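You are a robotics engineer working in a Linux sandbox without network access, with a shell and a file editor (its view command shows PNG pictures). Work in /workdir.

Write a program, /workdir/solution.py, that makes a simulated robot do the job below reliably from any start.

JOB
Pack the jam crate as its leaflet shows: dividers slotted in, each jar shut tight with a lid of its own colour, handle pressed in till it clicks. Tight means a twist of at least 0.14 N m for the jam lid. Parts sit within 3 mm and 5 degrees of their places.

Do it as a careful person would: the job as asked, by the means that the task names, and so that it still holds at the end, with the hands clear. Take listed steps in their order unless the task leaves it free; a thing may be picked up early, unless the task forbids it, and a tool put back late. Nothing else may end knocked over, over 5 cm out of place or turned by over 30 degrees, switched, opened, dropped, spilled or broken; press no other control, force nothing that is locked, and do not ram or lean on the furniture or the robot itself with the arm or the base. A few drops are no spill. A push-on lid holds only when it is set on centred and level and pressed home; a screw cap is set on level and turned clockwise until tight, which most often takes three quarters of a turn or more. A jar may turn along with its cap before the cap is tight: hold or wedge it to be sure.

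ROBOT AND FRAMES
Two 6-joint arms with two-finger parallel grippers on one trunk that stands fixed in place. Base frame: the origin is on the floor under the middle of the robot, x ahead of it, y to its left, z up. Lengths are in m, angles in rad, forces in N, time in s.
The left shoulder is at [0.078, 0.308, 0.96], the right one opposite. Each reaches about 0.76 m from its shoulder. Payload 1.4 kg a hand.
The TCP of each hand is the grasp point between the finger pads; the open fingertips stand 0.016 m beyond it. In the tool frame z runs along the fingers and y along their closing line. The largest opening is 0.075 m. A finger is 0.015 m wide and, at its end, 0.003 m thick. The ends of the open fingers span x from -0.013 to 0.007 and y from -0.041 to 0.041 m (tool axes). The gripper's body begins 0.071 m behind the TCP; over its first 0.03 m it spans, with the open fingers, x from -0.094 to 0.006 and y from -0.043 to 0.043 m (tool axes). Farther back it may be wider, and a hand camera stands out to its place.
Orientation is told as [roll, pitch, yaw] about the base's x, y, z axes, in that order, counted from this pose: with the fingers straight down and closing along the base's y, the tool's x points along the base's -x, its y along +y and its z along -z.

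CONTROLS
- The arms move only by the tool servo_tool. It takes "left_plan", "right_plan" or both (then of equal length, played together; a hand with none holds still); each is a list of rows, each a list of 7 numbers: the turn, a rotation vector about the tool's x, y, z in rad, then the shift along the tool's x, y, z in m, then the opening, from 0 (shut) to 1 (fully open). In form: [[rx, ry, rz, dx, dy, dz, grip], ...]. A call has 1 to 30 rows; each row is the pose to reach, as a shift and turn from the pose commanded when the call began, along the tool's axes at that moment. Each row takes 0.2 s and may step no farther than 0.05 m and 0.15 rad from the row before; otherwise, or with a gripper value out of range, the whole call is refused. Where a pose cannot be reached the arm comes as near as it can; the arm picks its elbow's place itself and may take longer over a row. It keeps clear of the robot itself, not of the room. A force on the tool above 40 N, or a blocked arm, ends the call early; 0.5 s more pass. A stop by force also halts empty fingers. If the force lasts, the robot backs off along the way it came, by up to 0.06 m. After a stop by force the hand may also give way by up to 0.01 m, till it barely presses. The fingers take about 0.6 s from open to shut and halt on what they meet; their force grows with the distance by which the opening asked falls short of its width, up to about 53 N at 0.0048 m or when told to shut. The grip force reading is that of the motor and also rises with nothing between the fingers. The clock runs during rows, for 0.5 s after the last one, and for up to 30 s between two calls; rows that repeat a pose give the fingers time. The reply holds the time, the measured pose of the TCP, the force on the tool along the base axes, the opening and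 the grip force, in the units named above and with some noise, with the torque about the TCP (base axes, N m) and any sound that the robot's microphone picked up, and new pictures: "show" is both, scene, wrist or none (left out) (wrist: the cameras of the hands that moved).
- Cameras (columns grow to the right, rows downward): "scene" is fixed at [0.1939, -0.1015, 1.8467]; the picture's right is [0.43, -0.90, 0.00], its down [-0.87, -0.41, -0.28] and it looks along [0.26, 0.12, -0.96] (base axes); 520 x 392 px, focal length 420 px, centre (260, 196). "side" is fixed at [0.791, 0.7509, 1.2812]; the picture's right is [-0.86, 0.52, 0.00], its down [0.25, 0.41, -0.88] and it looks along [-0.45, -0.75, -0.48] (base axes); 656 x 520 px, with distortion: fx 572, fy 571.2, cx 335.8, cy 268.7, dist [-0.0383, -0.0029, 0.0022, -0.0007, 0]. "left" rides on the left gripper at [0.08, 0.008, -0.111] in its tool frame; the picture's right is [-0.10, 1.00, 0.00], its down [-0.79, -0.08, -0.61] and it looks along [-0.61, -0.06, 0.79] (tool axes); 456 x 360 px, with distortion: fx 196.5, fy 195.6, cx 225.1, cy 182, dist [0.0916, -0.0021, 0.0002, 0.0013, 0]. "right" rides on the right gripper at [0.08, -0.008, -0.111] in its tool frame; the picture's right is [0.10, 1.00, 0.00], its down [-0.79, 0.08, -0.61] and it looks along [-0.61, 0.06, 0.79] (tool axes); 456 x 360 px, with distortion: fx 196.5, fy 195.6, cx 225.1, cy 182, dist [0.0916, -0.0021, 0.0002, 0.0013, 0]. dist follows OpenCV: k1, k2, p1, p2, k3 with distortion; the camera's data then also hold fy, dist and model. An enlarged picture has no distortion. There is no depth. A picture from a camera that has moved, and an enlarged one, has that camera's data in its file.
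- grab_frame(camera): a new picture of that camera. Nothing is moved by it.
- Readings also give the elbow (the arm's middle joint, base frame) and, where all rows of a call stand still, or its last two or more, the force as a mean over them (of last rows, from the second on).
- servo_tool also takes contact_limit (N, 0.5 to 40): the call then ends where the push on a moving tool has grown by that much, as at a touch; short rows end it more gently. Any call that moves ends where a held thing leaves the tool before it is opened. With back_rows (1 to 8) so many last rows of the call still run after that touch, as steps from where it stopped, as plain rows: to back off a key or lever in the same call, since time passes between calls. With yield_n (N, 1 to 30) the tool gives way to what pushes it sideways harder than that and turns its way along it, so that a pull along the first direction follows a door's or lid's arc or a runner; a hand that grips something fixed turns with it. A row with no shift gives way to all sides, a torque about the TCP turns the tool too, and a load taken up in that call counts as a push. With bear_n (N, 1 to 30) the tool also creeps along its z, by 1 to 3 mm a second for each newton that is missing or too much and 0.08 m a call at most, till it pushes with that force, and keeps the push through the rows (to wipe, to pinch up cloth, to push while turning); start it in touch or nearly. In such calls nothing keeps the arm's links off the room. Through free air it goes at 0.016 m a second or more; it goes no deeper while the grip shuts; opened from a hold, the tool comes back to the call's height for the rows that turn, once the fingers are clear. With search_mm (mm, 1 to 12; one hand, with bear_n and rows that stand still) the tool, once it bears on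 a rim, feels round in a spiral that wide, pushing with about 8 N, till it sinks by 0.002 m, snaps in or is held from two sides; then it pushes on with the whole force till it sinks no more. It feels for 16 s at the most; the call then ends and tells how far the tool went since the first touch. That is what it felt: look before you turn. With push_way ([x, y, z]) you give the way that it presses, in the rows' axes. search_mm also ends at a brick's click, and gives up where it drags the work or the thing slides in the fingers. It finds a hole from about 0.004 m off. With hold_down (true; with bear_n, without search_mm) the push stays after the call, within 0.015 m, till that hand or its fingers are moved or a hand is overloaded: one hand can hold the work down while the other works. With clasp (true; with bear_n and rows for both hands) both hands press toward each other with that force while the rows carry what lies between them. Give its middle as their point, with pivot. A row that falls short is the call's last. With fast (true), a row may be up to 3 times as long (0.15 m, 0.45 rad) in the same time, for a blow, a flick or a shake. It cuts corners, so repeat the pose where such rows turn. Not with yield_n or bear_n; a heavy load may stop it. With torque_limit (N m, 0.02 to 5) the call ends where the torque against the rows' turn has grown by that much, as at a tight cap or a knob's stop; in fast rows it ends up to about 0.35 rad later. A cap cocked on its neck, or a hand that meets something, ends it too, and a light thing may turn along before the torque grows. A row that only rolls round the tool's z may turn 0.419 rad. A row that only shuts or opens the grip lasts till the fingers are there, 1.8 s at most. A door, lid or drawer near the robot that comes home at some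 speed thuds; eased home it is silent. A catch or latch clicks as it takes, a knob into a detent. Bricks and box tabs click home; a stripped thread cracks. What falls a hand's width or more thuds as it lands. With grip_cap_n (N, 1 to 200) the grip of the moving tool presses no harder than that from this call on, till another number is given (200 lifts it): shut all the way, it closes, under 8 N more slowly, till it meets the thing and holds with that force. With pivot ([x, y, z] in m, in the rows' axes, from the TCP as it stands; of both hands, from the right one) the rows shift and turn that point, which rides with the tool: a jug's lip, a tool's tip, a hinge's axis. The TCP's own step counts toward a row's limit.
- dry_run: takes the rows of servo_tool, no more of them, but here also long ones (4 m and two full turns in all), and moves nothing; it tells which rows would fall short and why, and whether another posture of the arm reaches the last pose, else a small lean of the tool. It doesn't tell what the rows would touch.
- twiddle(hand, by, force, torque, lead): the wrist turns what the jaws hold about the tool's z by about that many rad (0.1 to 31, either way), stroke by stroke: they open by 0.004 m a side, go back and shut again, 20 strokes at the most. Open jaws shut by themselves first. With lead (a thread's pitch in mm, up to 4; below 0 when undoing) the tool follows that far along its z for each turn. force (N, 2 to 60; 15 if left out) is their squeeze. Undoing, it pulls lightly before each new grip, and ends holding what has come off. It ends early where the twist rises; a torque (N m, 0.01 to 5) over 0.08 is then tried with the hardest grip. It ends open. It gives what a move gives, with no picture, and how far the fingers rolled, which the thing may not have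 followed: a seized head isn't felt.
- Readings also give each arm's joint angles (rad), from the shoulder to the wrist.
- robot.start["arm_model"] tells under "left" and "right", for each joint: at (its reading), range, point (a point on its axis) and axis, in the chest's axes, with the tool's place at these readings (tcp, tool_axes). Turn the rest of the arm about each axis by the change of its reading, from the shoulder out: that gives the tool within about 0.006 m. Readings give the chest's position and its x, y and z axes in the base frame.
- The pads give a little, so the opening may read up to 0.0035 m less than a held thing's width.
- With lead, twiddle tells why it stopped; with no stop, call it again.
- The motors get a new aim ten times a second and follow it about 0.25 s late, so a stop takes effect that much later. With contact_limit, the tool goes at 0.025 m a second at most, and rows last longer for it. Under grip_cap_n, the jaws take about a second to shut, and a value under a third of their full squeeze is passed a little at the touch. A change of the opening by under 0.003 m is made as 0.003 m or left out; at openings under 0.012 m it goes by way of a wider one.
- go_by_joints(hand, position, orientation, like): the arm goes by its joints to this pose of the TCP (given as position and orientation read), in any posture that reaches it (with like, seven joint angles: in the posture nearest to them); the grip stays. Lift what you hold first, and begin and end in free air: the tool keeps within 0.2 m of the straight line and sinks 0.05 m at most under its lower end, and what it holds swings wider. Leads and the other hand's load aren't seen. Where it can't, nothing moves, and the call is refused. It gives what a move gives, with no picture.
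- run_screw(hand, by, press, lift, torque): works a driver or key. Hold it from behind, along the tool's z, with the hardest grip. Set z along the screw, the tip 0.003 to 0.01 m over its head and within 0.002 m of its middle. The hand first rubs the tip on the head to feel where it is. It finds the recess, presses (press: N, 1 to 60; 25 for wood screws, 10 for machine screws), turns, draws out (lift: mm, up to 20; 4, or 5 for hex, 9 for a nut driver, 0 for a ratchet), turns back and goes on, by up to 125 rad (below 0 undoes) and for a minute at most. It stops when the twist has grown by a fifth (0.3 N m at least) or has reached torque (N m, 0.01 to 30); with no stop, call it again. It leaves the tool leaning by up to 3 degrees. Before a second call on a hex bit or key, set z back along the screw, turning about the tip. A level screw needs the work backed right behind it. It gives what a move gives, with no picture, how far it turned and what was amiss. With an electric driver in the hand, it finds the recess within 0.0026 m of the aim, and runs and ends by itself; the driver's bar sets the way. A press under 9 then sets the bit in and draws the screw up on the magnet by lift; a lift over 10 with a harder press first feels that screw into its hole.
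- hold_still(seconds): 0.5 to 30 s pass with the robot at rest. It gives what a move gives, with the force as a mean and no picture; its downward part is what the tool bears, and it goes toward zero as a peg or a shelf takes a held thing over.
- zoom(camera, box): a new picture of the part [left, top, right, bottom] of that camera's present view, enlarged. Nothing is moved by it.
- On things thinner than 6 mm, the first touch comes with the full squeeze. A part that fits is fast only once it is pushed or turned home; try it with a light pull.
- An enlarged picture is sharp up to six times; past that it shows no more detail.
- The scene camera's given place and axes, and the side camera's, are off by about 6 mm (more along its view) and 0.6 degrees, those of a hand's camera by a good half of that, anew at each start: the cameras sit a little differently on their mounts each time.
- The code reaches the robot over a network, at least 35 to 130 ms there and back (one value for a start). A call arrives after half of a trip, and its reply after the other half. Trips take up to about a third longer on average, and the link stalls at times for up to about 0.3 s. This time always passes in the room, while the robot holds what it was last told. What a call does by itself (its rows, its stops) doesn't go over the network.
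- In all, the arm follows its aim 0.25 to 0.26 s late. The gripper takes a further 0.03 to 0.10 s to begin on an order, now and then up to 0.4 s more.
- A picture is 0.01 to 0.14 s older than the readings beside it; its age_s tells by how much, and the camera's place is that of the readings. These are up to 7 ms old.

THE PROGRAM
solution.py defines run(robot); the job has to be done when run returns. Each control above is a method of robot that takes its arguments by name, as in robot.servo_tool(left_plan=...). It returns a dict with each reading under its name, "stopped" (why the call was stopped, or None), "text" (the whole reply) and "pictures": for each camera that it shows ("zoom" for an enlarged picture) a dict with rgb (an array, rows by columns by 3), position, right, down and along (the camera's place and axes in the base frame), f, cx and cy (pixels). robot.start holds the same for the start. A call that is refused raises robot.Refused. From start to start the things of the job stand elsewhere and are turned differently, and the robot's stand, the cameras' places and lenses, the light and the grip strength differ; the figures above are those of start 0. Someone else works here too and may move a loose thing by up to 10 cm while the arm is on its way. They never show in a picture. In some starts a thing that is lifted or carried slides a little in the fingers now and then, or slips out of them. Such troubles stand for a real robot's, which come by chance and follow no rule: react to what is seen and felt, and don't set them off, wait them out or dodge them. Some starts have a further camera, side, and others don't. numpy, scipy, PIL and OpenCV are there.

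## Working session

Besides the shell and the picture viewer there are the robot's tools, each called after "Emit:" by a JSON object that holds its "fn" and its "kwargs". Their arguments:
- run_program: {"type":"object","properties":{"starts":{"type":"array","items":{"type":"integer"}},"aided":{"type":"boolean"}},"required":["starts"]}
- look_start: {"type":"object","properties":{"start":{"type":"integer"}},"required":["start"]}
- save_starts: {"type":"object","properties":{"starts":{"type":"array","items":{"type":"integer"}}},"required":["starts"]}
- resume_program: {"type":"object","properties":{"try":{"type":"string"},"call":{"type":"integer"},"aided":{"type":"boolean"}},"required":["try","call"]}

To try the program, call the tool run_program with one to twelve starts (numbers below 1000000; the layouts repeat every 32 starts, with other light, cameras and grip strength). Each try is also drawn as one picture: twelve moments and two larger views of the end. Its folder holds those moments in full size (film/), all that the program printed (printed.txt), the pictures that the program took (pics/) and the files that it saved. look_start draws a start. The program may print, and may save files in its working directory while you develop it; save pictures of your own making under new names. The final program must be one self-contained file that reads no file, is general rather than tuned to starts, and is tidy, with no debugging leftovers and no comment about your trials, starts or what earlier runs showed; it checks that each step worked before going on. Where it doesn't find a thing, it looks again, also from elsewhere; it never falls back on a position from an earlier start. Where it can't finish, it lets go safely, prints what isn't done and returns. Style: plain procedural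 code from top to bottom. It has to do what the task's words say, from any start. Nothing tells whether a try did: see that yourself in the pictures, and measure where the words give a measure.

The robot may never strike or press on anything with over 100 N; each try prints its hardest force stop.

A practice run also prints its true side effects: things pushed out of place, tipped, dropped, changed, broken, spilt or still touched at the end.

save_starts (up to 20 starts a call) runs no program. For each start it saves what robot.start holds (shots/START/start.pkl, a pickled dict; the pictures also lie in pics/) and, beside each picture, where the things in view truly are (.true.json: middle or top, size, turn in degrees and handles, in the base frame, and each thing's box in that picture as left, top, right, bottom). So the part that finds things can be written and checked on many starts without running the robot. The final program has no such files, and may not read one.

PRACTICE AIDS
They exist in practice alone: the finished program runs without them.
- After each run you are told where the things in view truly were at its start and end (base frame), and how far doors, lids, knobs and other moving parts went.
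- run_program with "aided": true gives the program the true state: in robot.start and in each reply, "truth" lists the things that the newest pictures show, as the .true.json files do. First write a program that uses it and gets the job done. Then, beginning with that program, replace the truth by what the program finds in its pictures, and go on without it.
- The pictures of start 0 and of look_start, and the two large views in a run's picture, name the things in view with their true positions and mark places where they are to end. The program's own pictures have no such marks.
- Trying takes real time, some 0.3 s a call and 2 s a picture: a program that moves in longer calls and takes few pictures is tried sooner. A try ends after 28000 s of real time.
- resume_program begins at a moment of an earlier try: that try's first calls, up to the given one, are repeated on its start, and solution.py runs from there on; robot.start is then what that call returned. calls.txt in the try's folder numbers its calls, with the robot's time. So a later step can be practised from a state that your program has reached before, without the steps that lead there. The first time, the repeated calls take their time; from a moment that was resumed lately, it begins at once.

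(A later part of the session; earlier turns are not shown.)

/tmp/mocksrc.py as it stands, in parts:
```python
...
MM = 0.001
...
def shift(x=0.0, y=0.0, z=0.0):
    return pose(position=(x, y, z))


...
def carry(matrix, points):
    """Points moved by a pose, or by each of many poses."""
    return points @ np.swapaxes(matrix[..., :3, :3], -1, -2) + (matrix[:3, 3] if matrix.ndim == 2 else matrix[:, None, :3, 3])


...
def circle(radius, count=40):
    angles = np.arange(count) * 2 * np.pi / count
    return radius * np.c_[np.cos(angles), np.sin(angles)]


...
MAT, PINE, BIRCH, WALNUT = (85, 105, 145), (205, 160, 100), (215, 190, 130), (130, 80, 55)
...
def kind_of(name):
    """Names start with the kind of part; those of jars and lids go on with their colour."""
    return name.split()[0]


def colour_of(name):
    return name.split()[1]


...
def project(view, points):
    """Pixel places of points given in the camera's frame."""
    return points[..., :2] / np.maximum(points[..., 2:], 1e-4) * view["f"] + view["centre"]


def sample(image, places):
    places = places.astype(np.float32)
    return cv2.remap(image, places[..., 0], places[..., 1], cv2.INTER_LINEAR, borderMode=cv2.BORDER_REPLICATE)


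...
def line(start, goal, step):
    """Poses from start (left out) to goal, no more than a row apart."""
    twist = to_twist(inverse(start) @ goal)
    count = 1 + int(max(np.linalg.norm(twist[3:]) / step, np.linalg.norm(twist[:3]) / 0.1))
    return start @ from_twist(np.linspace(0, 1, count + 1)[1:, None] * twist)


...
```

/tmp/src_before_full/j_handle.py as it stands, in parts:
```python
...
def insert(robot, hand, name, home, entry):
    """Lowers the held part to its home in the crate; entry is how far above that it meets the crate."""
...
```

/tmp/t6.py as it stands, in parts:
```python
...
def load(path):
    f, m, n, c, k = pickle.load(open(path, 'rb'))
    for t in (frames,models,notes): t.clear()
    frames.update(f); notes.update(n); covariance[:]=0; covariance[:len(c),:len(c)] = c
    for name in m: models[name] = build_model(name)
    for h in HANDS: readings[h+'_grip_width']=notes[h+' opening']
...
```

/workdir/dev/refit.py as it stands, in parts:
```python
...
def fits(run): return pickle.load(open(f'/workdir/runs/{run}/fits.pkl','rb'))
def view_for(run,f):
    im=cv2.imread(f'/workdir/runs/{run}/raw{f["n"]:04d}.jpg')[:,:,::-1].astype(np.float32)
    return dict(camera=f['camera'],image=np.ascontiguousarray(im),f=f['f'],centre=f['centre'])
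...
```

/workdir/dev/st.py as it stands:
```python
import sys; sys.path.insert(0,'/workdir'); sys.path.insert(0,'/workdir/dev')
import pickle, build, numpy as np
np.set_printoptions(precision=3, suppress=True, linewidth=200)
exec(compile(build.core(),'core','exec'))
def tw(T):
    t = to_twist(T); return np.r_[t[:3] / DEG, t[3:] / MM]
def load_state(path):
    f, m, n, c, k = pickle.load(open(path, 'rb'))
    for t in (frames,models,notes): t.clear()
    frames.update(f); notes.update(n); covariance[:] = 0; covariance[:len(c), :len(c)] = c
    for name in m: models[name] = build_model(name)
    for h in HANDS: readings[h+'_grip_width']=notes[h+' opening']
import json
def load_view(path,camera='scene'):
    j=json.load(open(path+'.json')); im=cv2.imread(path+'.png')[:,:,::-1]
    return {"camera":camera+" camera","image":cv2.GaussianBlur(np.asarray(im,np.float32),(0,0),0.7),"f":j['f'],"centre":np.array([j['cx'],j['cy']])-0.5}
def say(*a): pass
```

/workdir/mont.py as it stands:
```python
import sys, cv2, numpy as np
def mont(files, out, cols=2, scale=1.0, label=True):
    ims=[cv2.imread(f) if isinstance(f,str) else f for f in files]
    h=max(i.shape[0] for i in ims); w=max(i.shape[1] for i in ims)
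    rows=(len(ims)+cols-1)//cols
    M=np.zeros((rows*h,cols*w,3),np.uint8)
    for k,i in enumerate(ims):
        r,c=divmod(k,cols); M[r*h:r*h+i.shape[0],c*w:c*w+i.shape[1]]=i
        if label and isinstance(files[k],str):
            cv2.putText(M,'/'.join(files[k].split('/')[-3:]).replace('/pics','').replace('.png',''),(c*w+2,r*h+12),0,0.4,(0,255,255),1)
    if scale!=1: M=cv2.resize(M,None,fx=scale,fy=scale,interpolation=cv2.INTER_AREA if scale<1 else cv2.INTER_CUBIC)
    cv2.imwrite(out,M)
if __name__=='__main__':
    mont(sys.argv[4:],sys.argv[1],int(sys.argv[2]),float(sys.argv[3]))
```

```bash
cd /workdir && cat > /tmp/t8.py <<'E'
import sys,glob,json,pickle; sys.path.insert(0,'/workdir/dev')
from refit import *
def matcol(im):
    p=im[::4,::4].reshape(-1,3); L=np.log(p+5); b=((L[:,1:]-L[:,:1])>(0.05,0.2)).all(1)
    return np.median(p[b],0) if b.any() else np.array(MAT,float)
def vivid(c):
    c=c.reshape(-1,3); v=np.ptp(c,axis=1); return np.median(c[v>=np.percentile(v,70)],0), np.median(c,0)
D=[]
for d in sorted(glob.glob('/workdir/shots/*')):
    im=cv2.imread(d+'/pics/000_scene.png')[:,:,::-1].astype(np.float32); m=matcol(im)
    for t in json.load(open(d+'/pics/000_scene.true.json'))['things']:
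        if 'jar' in t['name']:
            l,u,r,b=t['box']; pts=np.array([circle(a)+((l+r)/2,(u+b)/2) for a in (1.5,3,4.5,6)])
            D.append(dict(src=d[15:],kind='jar',col={'str':'red','apr':'orange','dam':'purple'}[t['name'][:3]],cam='u',c=vivid(sample(im,pts)),mat=m))
for r in sorted(glob.glob('/workdir/runs/02[136]_start*')):
    run=r.split('/')[-1]
    for f in fits(run):
        if kind_of(f['name']) in('jar','lid') and f['parent'] is None and f['q']>0.4 and (f['camera'][0]=='s' or np.linalg.norm(f['placed'][:3,3])>.15):
            v=view_for(run,f); P=f['placed']@shift(1.5*MM,-1*MM); lid=kind_of(f['name'])=='lid'
            pts=np.array([np.insert(circle(a*MM),2,h*MM,axis=1) for a in range(4,17,3) for h in ((2,8,14) if lid else (30,44,58))])
            col=colour_of(f['name'])
            if run=='026_start68' and not lid: 
                if col=='purple': continue
                if col=='red': col='purple'
            D.append(dict(src=run+':%d'%f['n'],kind=kind_of(f['name']),col=col,cam='s' if f['camera'][0]=='s' else 'h',c=vivid(sample(v['image'],project(v,carry(P,pts)))),mat=matcol(v['image'])))
pickle.dump(D,open('/tmp/col2.pkl','wb')); print(len(D))
import matplotlib; matplotlib.use('Agg'); import matplotlib.pyplot as plt
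E
sed -i '$d' /tmp/t8.py; python3 /tmp/t8.py; cat > /tmp/t9.py <<'E'
import pickle,numpy as np,cv2
D=pickle.load(open('/tmp/col2.pkl','rb')); MAT=np.array([85,105,145.])
ims=[]
for kind,cams in (('jar','us'),('jar','h'),('lid','sh')):
  for norm in (0,1):
    im=np.full((300,340,3),255,np.uint8)
    for g in range(0,200,50): cv2.line(im,(60+g,0),(60+g,300),(220,220,220),1); cv2.line(im,(0,230-g),(340,230-g),(220,220,220),1)
    for d in D:
        if d['kind']==kind and d['cam'] in cams:
            c=d['c'][0]
            if norm: w=MAT/d['mat']; c=c*w/np.prod(w)**(1/3)
            R,G,B=c; cv2.circle(im,(int(60+R-G),int(230-(G-B))),1,{'red':(0,0,255),'orange':(0,170,255),'purple':(160,0,110)}[d['col']],-1)
    cv2.putText(im,f'{kind} {cams} norm{norm} x=R-G y=G-B',(5,14),0,.45,(0,0,0),1); ims.append(im)
cv2.imwrite('/workdir/v/m.png',np.vstack([np.hstack(ims[0::2]),np.hstack(ims[1::2])]))
E
python3 /tmp/t9.py
```

```text
Traceback (most recent call last):
  File "/tmp/t8.py", line 13, in <module>
    l,u,r,b=t['box']; pts=np.array([circle(a)+((l+r)/2,(u+b)/2) for a in (1.5,3,4.5,6)])
            ~^^^^^^^
KeyError: 'box'
Traceback (most recent call last):
  File "/tmp/t9.py", line 2, in <module>
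    D=pickle.load(open('/tmp/col2.pkl','rb')); MAT=np.array([85,105,145.])
                  ~~~~^^^^^^^^^^^^^^^^^^^^^^
FileNotFoundError: [Errno 2] No such file or directory: '/tmp/col2.pkl'
```

View /workdir/v/m.png

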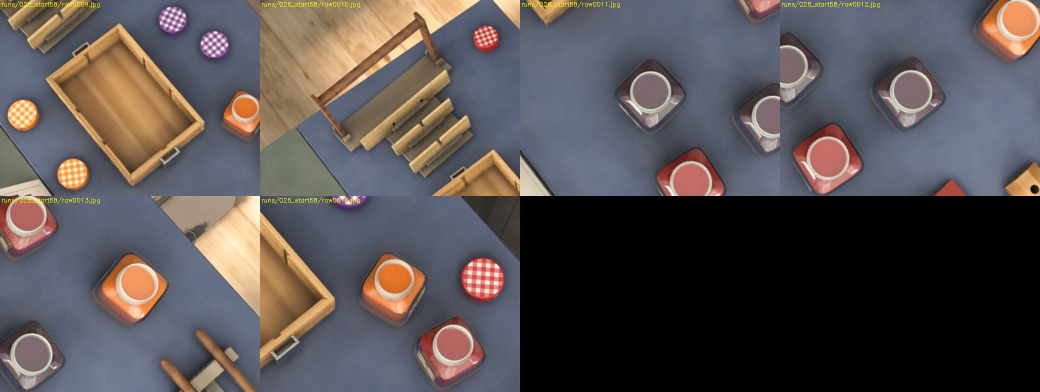

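```bash
cd /workdir && sed -i "s/if 'jar' in t\['name'\]:/if 'jar' in t['name'] and 'box' in t:/" /tmp/t8.py && python3 /tmp/t8.py && python3 /tmp/t9.py
```

```text
2557
```

View /workdir/v/m.png

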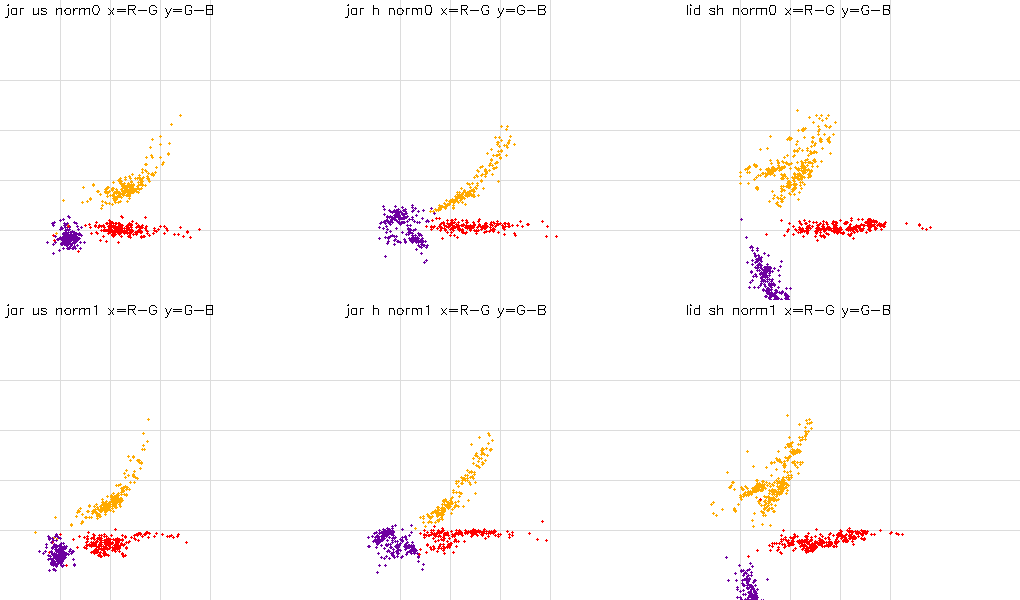

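```bash
cd /workdir && grep -h "MISSING" runs/026_start71/trace.txt | cut -c1-100; sed -n 1,42p runs/026_start71/trace.txt | grep -v labels | cut -c1-75 | paste - - | head -24; grep -h "fit .* tipped" runs/026_start7[13]/trace.txt | cut -c1-130
```

```text
[52 29s] MISSING ['lid orange 2']
[65 33s] MISSING ['lid orange 2']
[80 44s] MISSING ['lid orange 2']
[727 684s] MISSING ['lid orange 2']
[4 8s] fit scene crate q 0.72 n 479 moved [ 0.1 -0.4  2.4 -3.1 -7.3  0.4] o	[5 8s] fit scene rack q 0.75 n 721 moved [ 0.3 -0.2 -2.2 -3.1 -6.2 -0.4] ot
[6 8s] fit scene jar red 1 q 0.69 n 207 moved [ 0.3 -0.2  8.7 -2.2  3.   0.	[7 8s] fit scene jar red 2 q 0.61 n 208 moved [ 0.2 -0.1 -3.4 -1.7  1.5 -0.
[8 8s] fit scene jar orange 1 q 0.63 n 220 moved [ 0.2  0.2  6.4 -5.7 -0.6 	[9 8s] fit scene jar purple 1 q 0.46 n 208 moved [  0.2   0.  -15.6  -1.2  
[10 8s] fit scene jar purple 2 q 0.57 n 218 moved [ 0.3 -0.2  7.8 -7.   0.7	[24 8s] pattern 0.17
[24 8s] fit scene lid purple 1 q 0.47 n 84 moved [ 0.1  1.1  0.  -1.6 -3.4 	[25 8s] pattern 0.47
[25 8s] fit scene lid purple 2 q 0.31 n 84 moved [-0.2  1.1 -0.   0.  -0.8 	[26 8s] pattern 0.69
[26 8s] fit scene lid red 1 q 0.61 n 84 moved [-0.3  1.2 -0.   0.6 -0.6  6.	[27 8s] pattern 0.24
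[27 8s] fit scene lid red 2 q 0.61 n 84 moved [-0.2  0.8 -0.  -3.1 -7.5  2.	[28 8s] pattern 0.18
[28 8s] fit scene lid orange 1 q 0.58 n 84 moved [ 0.3  1.4 -0.   1.8 -2.  	[29 8s] pattern 0.10
[30 8s] pattern 0.07	[32 8s] pattern 0.85
[33 8s] pattern 0.04	[35 8s] pattern 0.78
[36 8s] pattern 0.26	[37 8s] pattern 0.02
[38 8s] pattern 0.11	[39 8s] pattern 0.05
[40 8s] pattern 0.17	[41 8s] pattern 0.05
[51 8s] fit scene tipped orange 2 q 0.34 n 107 moved [ -0.1   0.4 -14.7 -13	[52 29s] MISSING ['lid orange 2']
[55 29s] pattern 0.09	[58 29s] pattern 0.12
[59 29s] pattern 0.06	[60 29s] pattern 0.15
[61 29s] pattern 0.02	[65 33s] MISSING ['lid orange 2']
[68 33s] pattern 0.13	
[51 8s] fit scene tipped orange 2 q 0.34 n 107 moved [ -0.1   0.4 -14.7 -13.1  -7.6  -1.2] other 0.34 
[462 460s] fit scene tipped purple 2 q 0.51 n 122 moved [-0.3  0.1 12.  -6.3  6.   2.5] other 0.51 
[466 473s] fit left  tipped purple 2 q 0.66 n 112 moved [ 0.4 -0.5  0.  -0.2  0.9  0.4] other 0.66 
[468 476s] fit left  tipped purple 2 q 0.60 n 114 moved [-0.  -0.2  0.1  0.4  0.1 -0.2]  
[473 480s] fit left  tipped purple 2 q 0.56 n 117 moved [-0.   0.1 -0.   1.9 -0.8  0.1]  
[477 484s] fit left  tipped purple 2 q 0.59 n 113 moved [-0.3  0.1  0.2  0.2 -0.1  0.4] other 0.59 
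[479 490s] fit left  tipped purple 2 q 0.56 n 113 moved [-0.2 -0.2  0.   0.2 -0.1 -0. ] other 0.60 
[492 502s] fit left  tipped purple 2 q 0.06 n 118 moved [ 0.   0.   0.3 -2.9  0.3  1. ] other 0.06 REJECTED
```

```bash
cd /workdir && awk '/PLAN handle/{c++} c==1' runs/026_start71/trace.txt | grep -v "fit scene \(lid\|jar\)" | cut -c1-165 | head -50
```

```text
[1182 1126s] PLAN handle -> crate right cost 0.0 pitch 10 [0. 0.]
[1184 1130s] bare {}
[1185 1130s] fit scene crate q 0.71 n 595 moved [ 0.   0.1 -0.2  0.9  0.6  0.3] other 0.71 
[1186 1130s] fit right rack q 0.65 n 367 moved [-0.  -0.1 -0.1  2.6 -0.3 -0.1] other 0.65 
[1187 1130s] fit right handle q 0.83 n 106 moved [ 0.2 -0.  -0.2  0.9  0.3 -0.3] other 0.88 
[1189 1132s] fit right handle q 0.85 n 105 moved [ 0.2  0.  -0.1  0.4  0.8 -0.5]  
[1193 1135s] fit right handle q 0.85 n 123 moved [ 0.3 -0.3  0.   1.9  0.7  0.1]  
[1193 1135s] before close [-0.   0.4 -0.   1.2 -0.6  1. ]
[1194 1136s] width 0.0127
[1197 1139s] fit right handle q 0.79 n 53 moved [ 0.1 -0.6 -0.   1.6  0.1 -0.2] other 0.80 
[1197 1139s] deliver handle crate 0.0
[1199 1144s] fit right handle q 0.59 n 53 moved [ 0.1 -0.1  0.   0.4  0.   0.1] other 0.61 
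[1200 1144s] fit right crate q 0.81 n 127 moved [ 0.  -0.   0.   0.4  0.6  0.3] other 0.81 
[1202 1146s] fit right crate q 0.85 n 129 moved [ 0.  -0.   0.   0.3 -0.   0.2]  
[1203 1146s] fit right handle q 0.52 n 53 moved [ 0.1 -0.1 -0.   0.2  0.  -0. ] other 0.51 
[1204 1146s] fit scene crate q 0.42 n 429 moved [ 0.2  0.  -0.1  0.1 -0.1  0.6] other 0.42 REJECTED
[1205 1146s] fit scene handle q 0.27 n 179 moved [ 0.1  0.9  0.1  4.1 -0.  -0. ] other 0.27 REJECTED
[1209 1150s] settled [ 0.1 -0.2  0.1  0.3  0.7 26.9]
[1210 1151s] lower [ 0.2 -0.3  0.2  1.3  0.5 26.3] lag 2.4 [-9.0, -7.0, -0.8]
[1211 1152s] lower [ 0.2 -0.4  0.   2.   0.7 26. ] lag 5.1 [-3.0, -2.9, 1.4]
[1212 1152s] lower [ 0.3 -0.4  0.1  2.1  0.9 25.5] lag 7.7 [1.8, 0.4, 4.1]
[1213 1153s] lower [ 0.1 -0.4  0.   1.8  1.  25.4] lag 10.5 [-0.6, -0.9, 3.8]
[1214 1154s] lower [ 0.  -0.1  0.   1.3  0.2 25.1] lag 10.8 [-9.7, -8.4, 0.4]
[1215 1155s] lower [ 0.1 -0.2  0.   1.5  1.2 25.6] lag 11.9 [-1.5, -1.2, 2.8]
[1216 1156s] lower [ 0.1 -0.4  0.   1.8  1.7 26.1] lag 13.0 [12.0, 5.9, 7.3]
[1217 1156s] lower [ 0.1 -0.3  0.   1.4  1.6 25.7] lag 13.2 [3.9, 1.6, 5.1]
[1218 1157s] lower [ 0.2 -0.4  0.1  2.   0.9 26. ] lag 14.1 [10.2, 6.3, 6.4]
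[1219 1158s] lower [ 0.3 -0.4 -0.   2.   0.1 25.4] lag 14.1 [2.9, 1.6, 5.0]
[1220 1159s] lower [-0.2  0.5 -0.1  0.1 -0.5 25. ] lag 14.3 [-4.0, -3.6, 2.7]
[1221 1160s] lower [-0.   0.2  0.   0.6  0.7 25.5] lag 15.5 [3.4, 2.0, 5.5]
[1222 1160s] lower [ 0.1 -0.1  0.   0.8  1.4 25.7] lag 16.2 [7.7, 4.7, 7.7]
[1223 1161s] lower [ 0.1 -0.   0.   0.4  1.6 25.1] lag 16.2 [-0.9, -2.3, 4.4]
[1224 1162s] lower [ 0.4 -0.7  0.   1.7  2.  25.4] lag 17.2 [7.3, 4.0, 7.3]
[1225 1163s] lower [ 0.2 -0.4 -0.2 -0.4  0.8 24.8] lag 17.1 [0.9, -0.9, 4.8]
[1226 1163s] lower [-0.1 -0.1 -0.3 -1.1 -1.1 24.7] lag 17.7 [-9.9, -7.1, 0.7]
[1227 1164s] lower [-0.   0.2 -0.3 -0.  -1.8 24.7] lag 18.2 [-4.8, -3.8, 4.0]
[1230 1166s] fit right handle q 0.56 n 53 moved [ 0.2 -0.   0.1  0.2  0.3 -0.1] other 0.63 
[1231 1166s] fit right crate q 0.76 n 179 moved [-0.   0.3 -0.1 -1.  -0.8  0.1] other 0.76 
[1233 1168s] fit right crate q 0.81 n 138 moved [-0.  -0.1  0.1  0.5  0.5  0.4]  
[1234 1168s] fit right handle q 0.52 n 53 moved [ 0.1 -0.5  0.1  1.   0.3 -0.2] other 0.56 
[1235 1168s] fit scene crate q 0.43 n 445 moved [ 0.2 -0.  -0.1 -0.1 -0.   0.2] other 0.43 
[1236 1168s] fit scene handle q 0.20 n 186 moved [-0.8  0.4  0.1  4.5 -0.9  0.2] other 0.25 REJECTED
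[1246 1178s] settled [ 0.  -0.1  0.1  1.2  2.  26.7]
[1247 1179s] lower [ 0.3 -0.6 -0.1  3.5  1.2 25.9] lag 2.2 [4.9, 3.3, 3.8]
[1248 1180s] lower [ 0.3 -0.5 -0.1  3.5  1.1 25. ] lag 4.3 [2.6, 2.5, 6.0]
[1249 1180s] lower [ 0.4 -0.9  0.   3.   2.5 25.4] lag 7.7 [10.0, 6.9, 5.0]
[1250 1181s] lower [ 0.3 -0.4  0.   2.8  1.1 25.3] lag 10.6 [3.2, 1.5, 5.4]
[1251 1182s] lower [ 0.2 -0.2 -0.1  2.6  0.3 25.1] lag 11.0 [1.7, 1.3, 6.0]
[1252 1183s] lower [ 0.  -0.1 -0.   1.3  0.8 25. ] lag 11.5 [-2.0, -1.7, 3.2]
[1253 1183s] lower [ 0.2 -0.2  0.1  1.6  1.7 25. ] lag 12.1 [4.0, 2.5, 5.2]
```

```bash
cd /workdir && R=runs/026_start71; python3 mont.py v/m.png 3 0.6 $R/fit1193.jpg $R/fit1197.jpg $R/fit1202.jpg $R/fit1204.jpg $R/fit1205.jpg $R/fit1236.jpg; awk '/PLAN handle/{c++} c==1' $R/trace.txt | grep -v "fit scene \(lid\|jar\)\|lower" | cut -c1-150 | sed -n 22,62p
```

```text
[1234 1168s] fit right handle q 0.52 n 53 moved [ 0.1 -0.5  0.1  1.   0.3 -0.2] other 0.56 
[1235 1168s] fit scene crate q 0.43 n 445 moved [ 0.2 -0.  -0.1 -0.1 -0.   0.2] other 0.43 
[1236 1168s] fit scene handle q 0.20 n 186 moved [-0.8  0.4  0.1  4.5 -0.9  0.2] other 0.25 REJECTED
[1246 1178s] settled [ 0.  -0.1  0.1  1.2  2.  26.7]
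[1267 1194s] fit right handle q 0.53 n 53 moved [ 0.2  0.   0.1 -0.   0.5  0.4] other 0.60 
[1268 1194s] fit right crate q 0.74 n 190 moved [ 0.   0.3 -0.1 -1.6 -0.3  0. ] other 0.74 
[1270 1196s] fit right crate q 0.80 n 144 moved [-0.  -0.2  0.1  1.   1.1  0.2]  
[1271 1196s] fit right handle q 0.53 n 54 moved [ 0.1 -0.6  0.2  1.2  0.3 -0.1] other 0.54 
[1272 1196s] fit scene crate q 0.43 n 441 moved [ 0.1 -0.  -0.1 -0.3 -0.   0.2] other 0.43 
[1273 1196s] fit scene handle q 0.17 n 182 moved [0.2 0.9 0.1 2.8 0.8 0.1] other 0.17 REJECTED
[1283 1206s] settled [ 0.  -0.3  0.   1.5 -0.2 25.5]
[1302 1221s] SETBACK 29
[1302 1221s] deliver handle rack 0.0
[1304 1225s] fit right handle q 0.63 n 55 moved [ 0.1 -0.6  0.2  1.3  0.4 -0.3] other 0.68 
[1305 1225s] fit right rack q 0.66 n 355 moved [ 0.   0.   0.1  0.4  0.1 -0.5] other 0.66 
[1307 1227s] fit right rack q 0.66 n 355 moved [-0.1 -0.1  0.2  0.3  0.8 -0.3]  
[1308 1227s] fit right handle q 0.64 n 55 moved [ 0.1 -0.4  0.2  0.9  0.4 -0.3] other 0.66 
[1309 1227s] fit scene rack q 0.80 n 356 moved [-0.3 -0.   0.1  0.7  0.3  0.9] other 0.80 
[1310 1227s] fit scene handle q 0.28 n 186 moved [ 0.6  1.7 -0.2  0.9  1.8 -1.4] other 0.31 REJECTED
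[1311 1229s] settled [ 0.2 -0.1 -0.  -0.3 -0.3 14.8]
[1334 1246s] fit right handle q 0.64 n 55 moved [ 0.1 -0.1  0.1  0.1  0.4 -0. ] other 0.66 
[1335 1246s] fit right rack q 0.67 n 360 moved [ 0.1  0.1 -0.  -0.4 -0.3  0.1] other 0.67 
[1337 1248s] fit right rack q 0.68 n 354 moved [ 0.  -0.   0.1  0.4  0.5  0.1]  
[1338 1248s] fit right handle q 0.63 n 55 moved [ 0.1 -0.1  0.1  0.2  0.3 -0.2] other 0.68 
[1339 1248s] fit scene rack q 0.81 n 349 moved [-0.3  0.   0.   0.4  0.4  1.3] other 0.81 
[1340 1248s] fit scene handle q 0.36 n 190 moved [1.5 1.6 0.  1.3 4.5 1.1] other 0.35 
[1343 1252s] settled [ 0.1  0.1 -0.  -0.3  0.6 15.1]
[1364 1268s] fit right handle q 0.72 n 59 moved [ 0.1  0.1 -0.1  1.1  0.3  0.5] other 0.73 
[1365 1268s] fit right rack q 0.67 n 354 moved [-0.1  0.1 -0.1 -0.1 -0.5 -0.4] other 0.67 
[1367 1270s] fit right rack q 0.67 n 351 moved [-0.1  0.  -0.1  0.3  0.   0. ]  
[1368 1270s] fit right handle q 0.74 n 59 moved [ 0.2 -0.2 -0.1  0.7  0.4  0.3] other 0.74 
[1369 1270s] fit scene rack q 0.81 n 352 moved [-0.3  0.  -0.   0.2  0.2  1.1] other 0.81 
[1370 1270s] fit scene handle q 0.10 n 184 moved [ 0.  -0.  -0.2 -0.5  0.4  0.3] other 0.22 REJECTED
[1373 1273s] settled [ 0.2 -0.1  0.2 -0.1  0.3 14.2]
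[1395 1295s] fit scene crate q 0.70 n 596 moved [ 0.   0.  -0.1 -0.5  0.1  0.1] other 0.71 
[1396 1295s] fit scene rack q 0.80 n 414 moved [-0.2 -0.   0.   0.2  0.3  0.4] other 0.80 
[1397 1295s] SETBACK 26
[1397 1295s] deliver handle rack 0.0
[1399 1303s] fit right handle q 0.71 n 59 moved [ 0.1 -0.5 -0.   1.   0.2  0.4] other 0.72 
[1400 1303s] fit right rack q 0.65 n 346 moved [-0.2  0.   0.2 -0.2  1.2 -0.2] other 0.65 
[1402 1304s] fit right rack q 0.68 n 352 moved [-0.1  0.   0.  -0.1  0.1 -0.6]  
```

View /workdir/v/m.png

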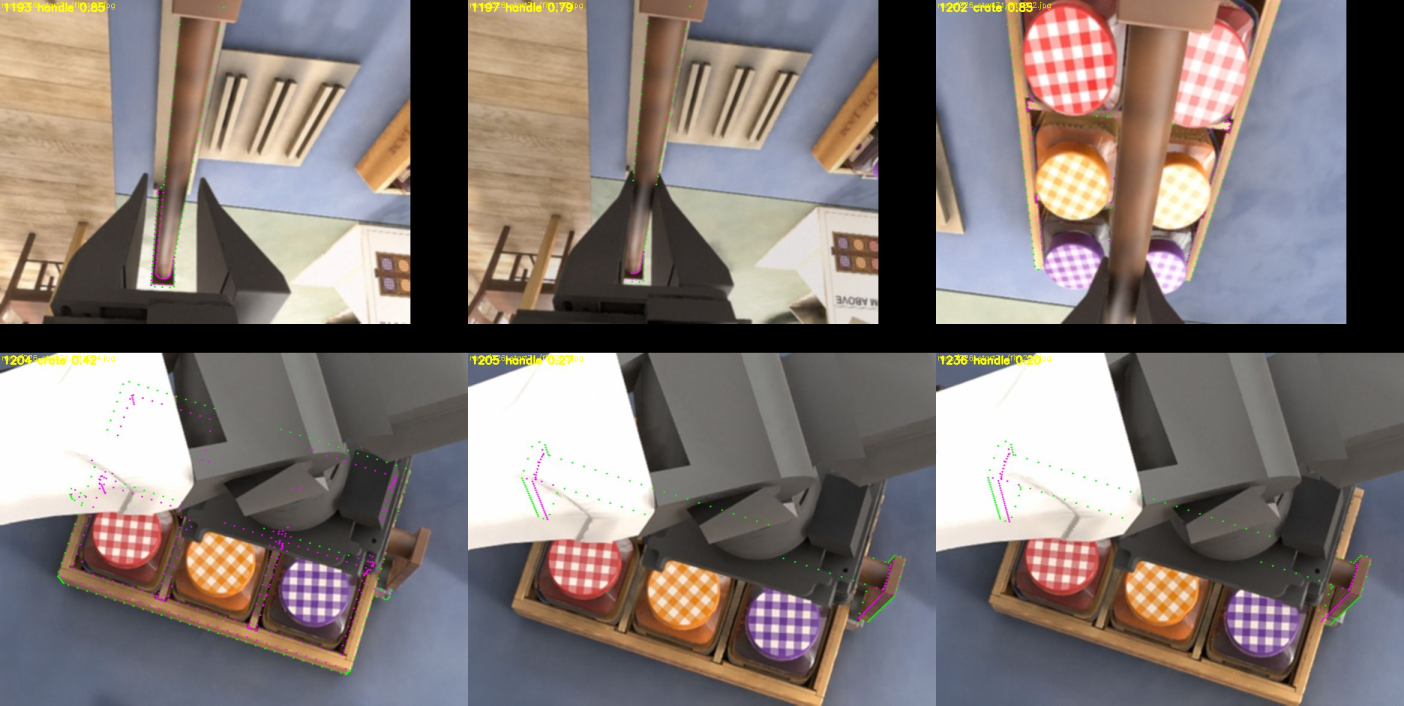

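```bash
cd /workdir && wc -l src/* && ls runs | tail -30
```

```text
   86 src/a_base.py
  106 src/b_solids.py
  111 src/c_parts.py
  128 src/d_fit.py
   44 src/e_arm.py
  151 src/f_filter.py
  301 src/g_look.py
  209 src/h_move.py
  213 src/i_plan.py
  274 src/j_handle.py
  195 src/k_job.py
 1818 total
021_start9
022_start9
023_start10
023_start11
023_start12
023_start13
023_start14
023_start15
023_start3
023_start34
023_start5
023_start6
023_start7
023_start8
024_start35
024_start40
024_start45
025_start12
026_start13
026_start14
026_start64
026_start65
026_start66
026_start68
026_start71
026_start72
026_start73
026_start74
026_start75
026_start79
```

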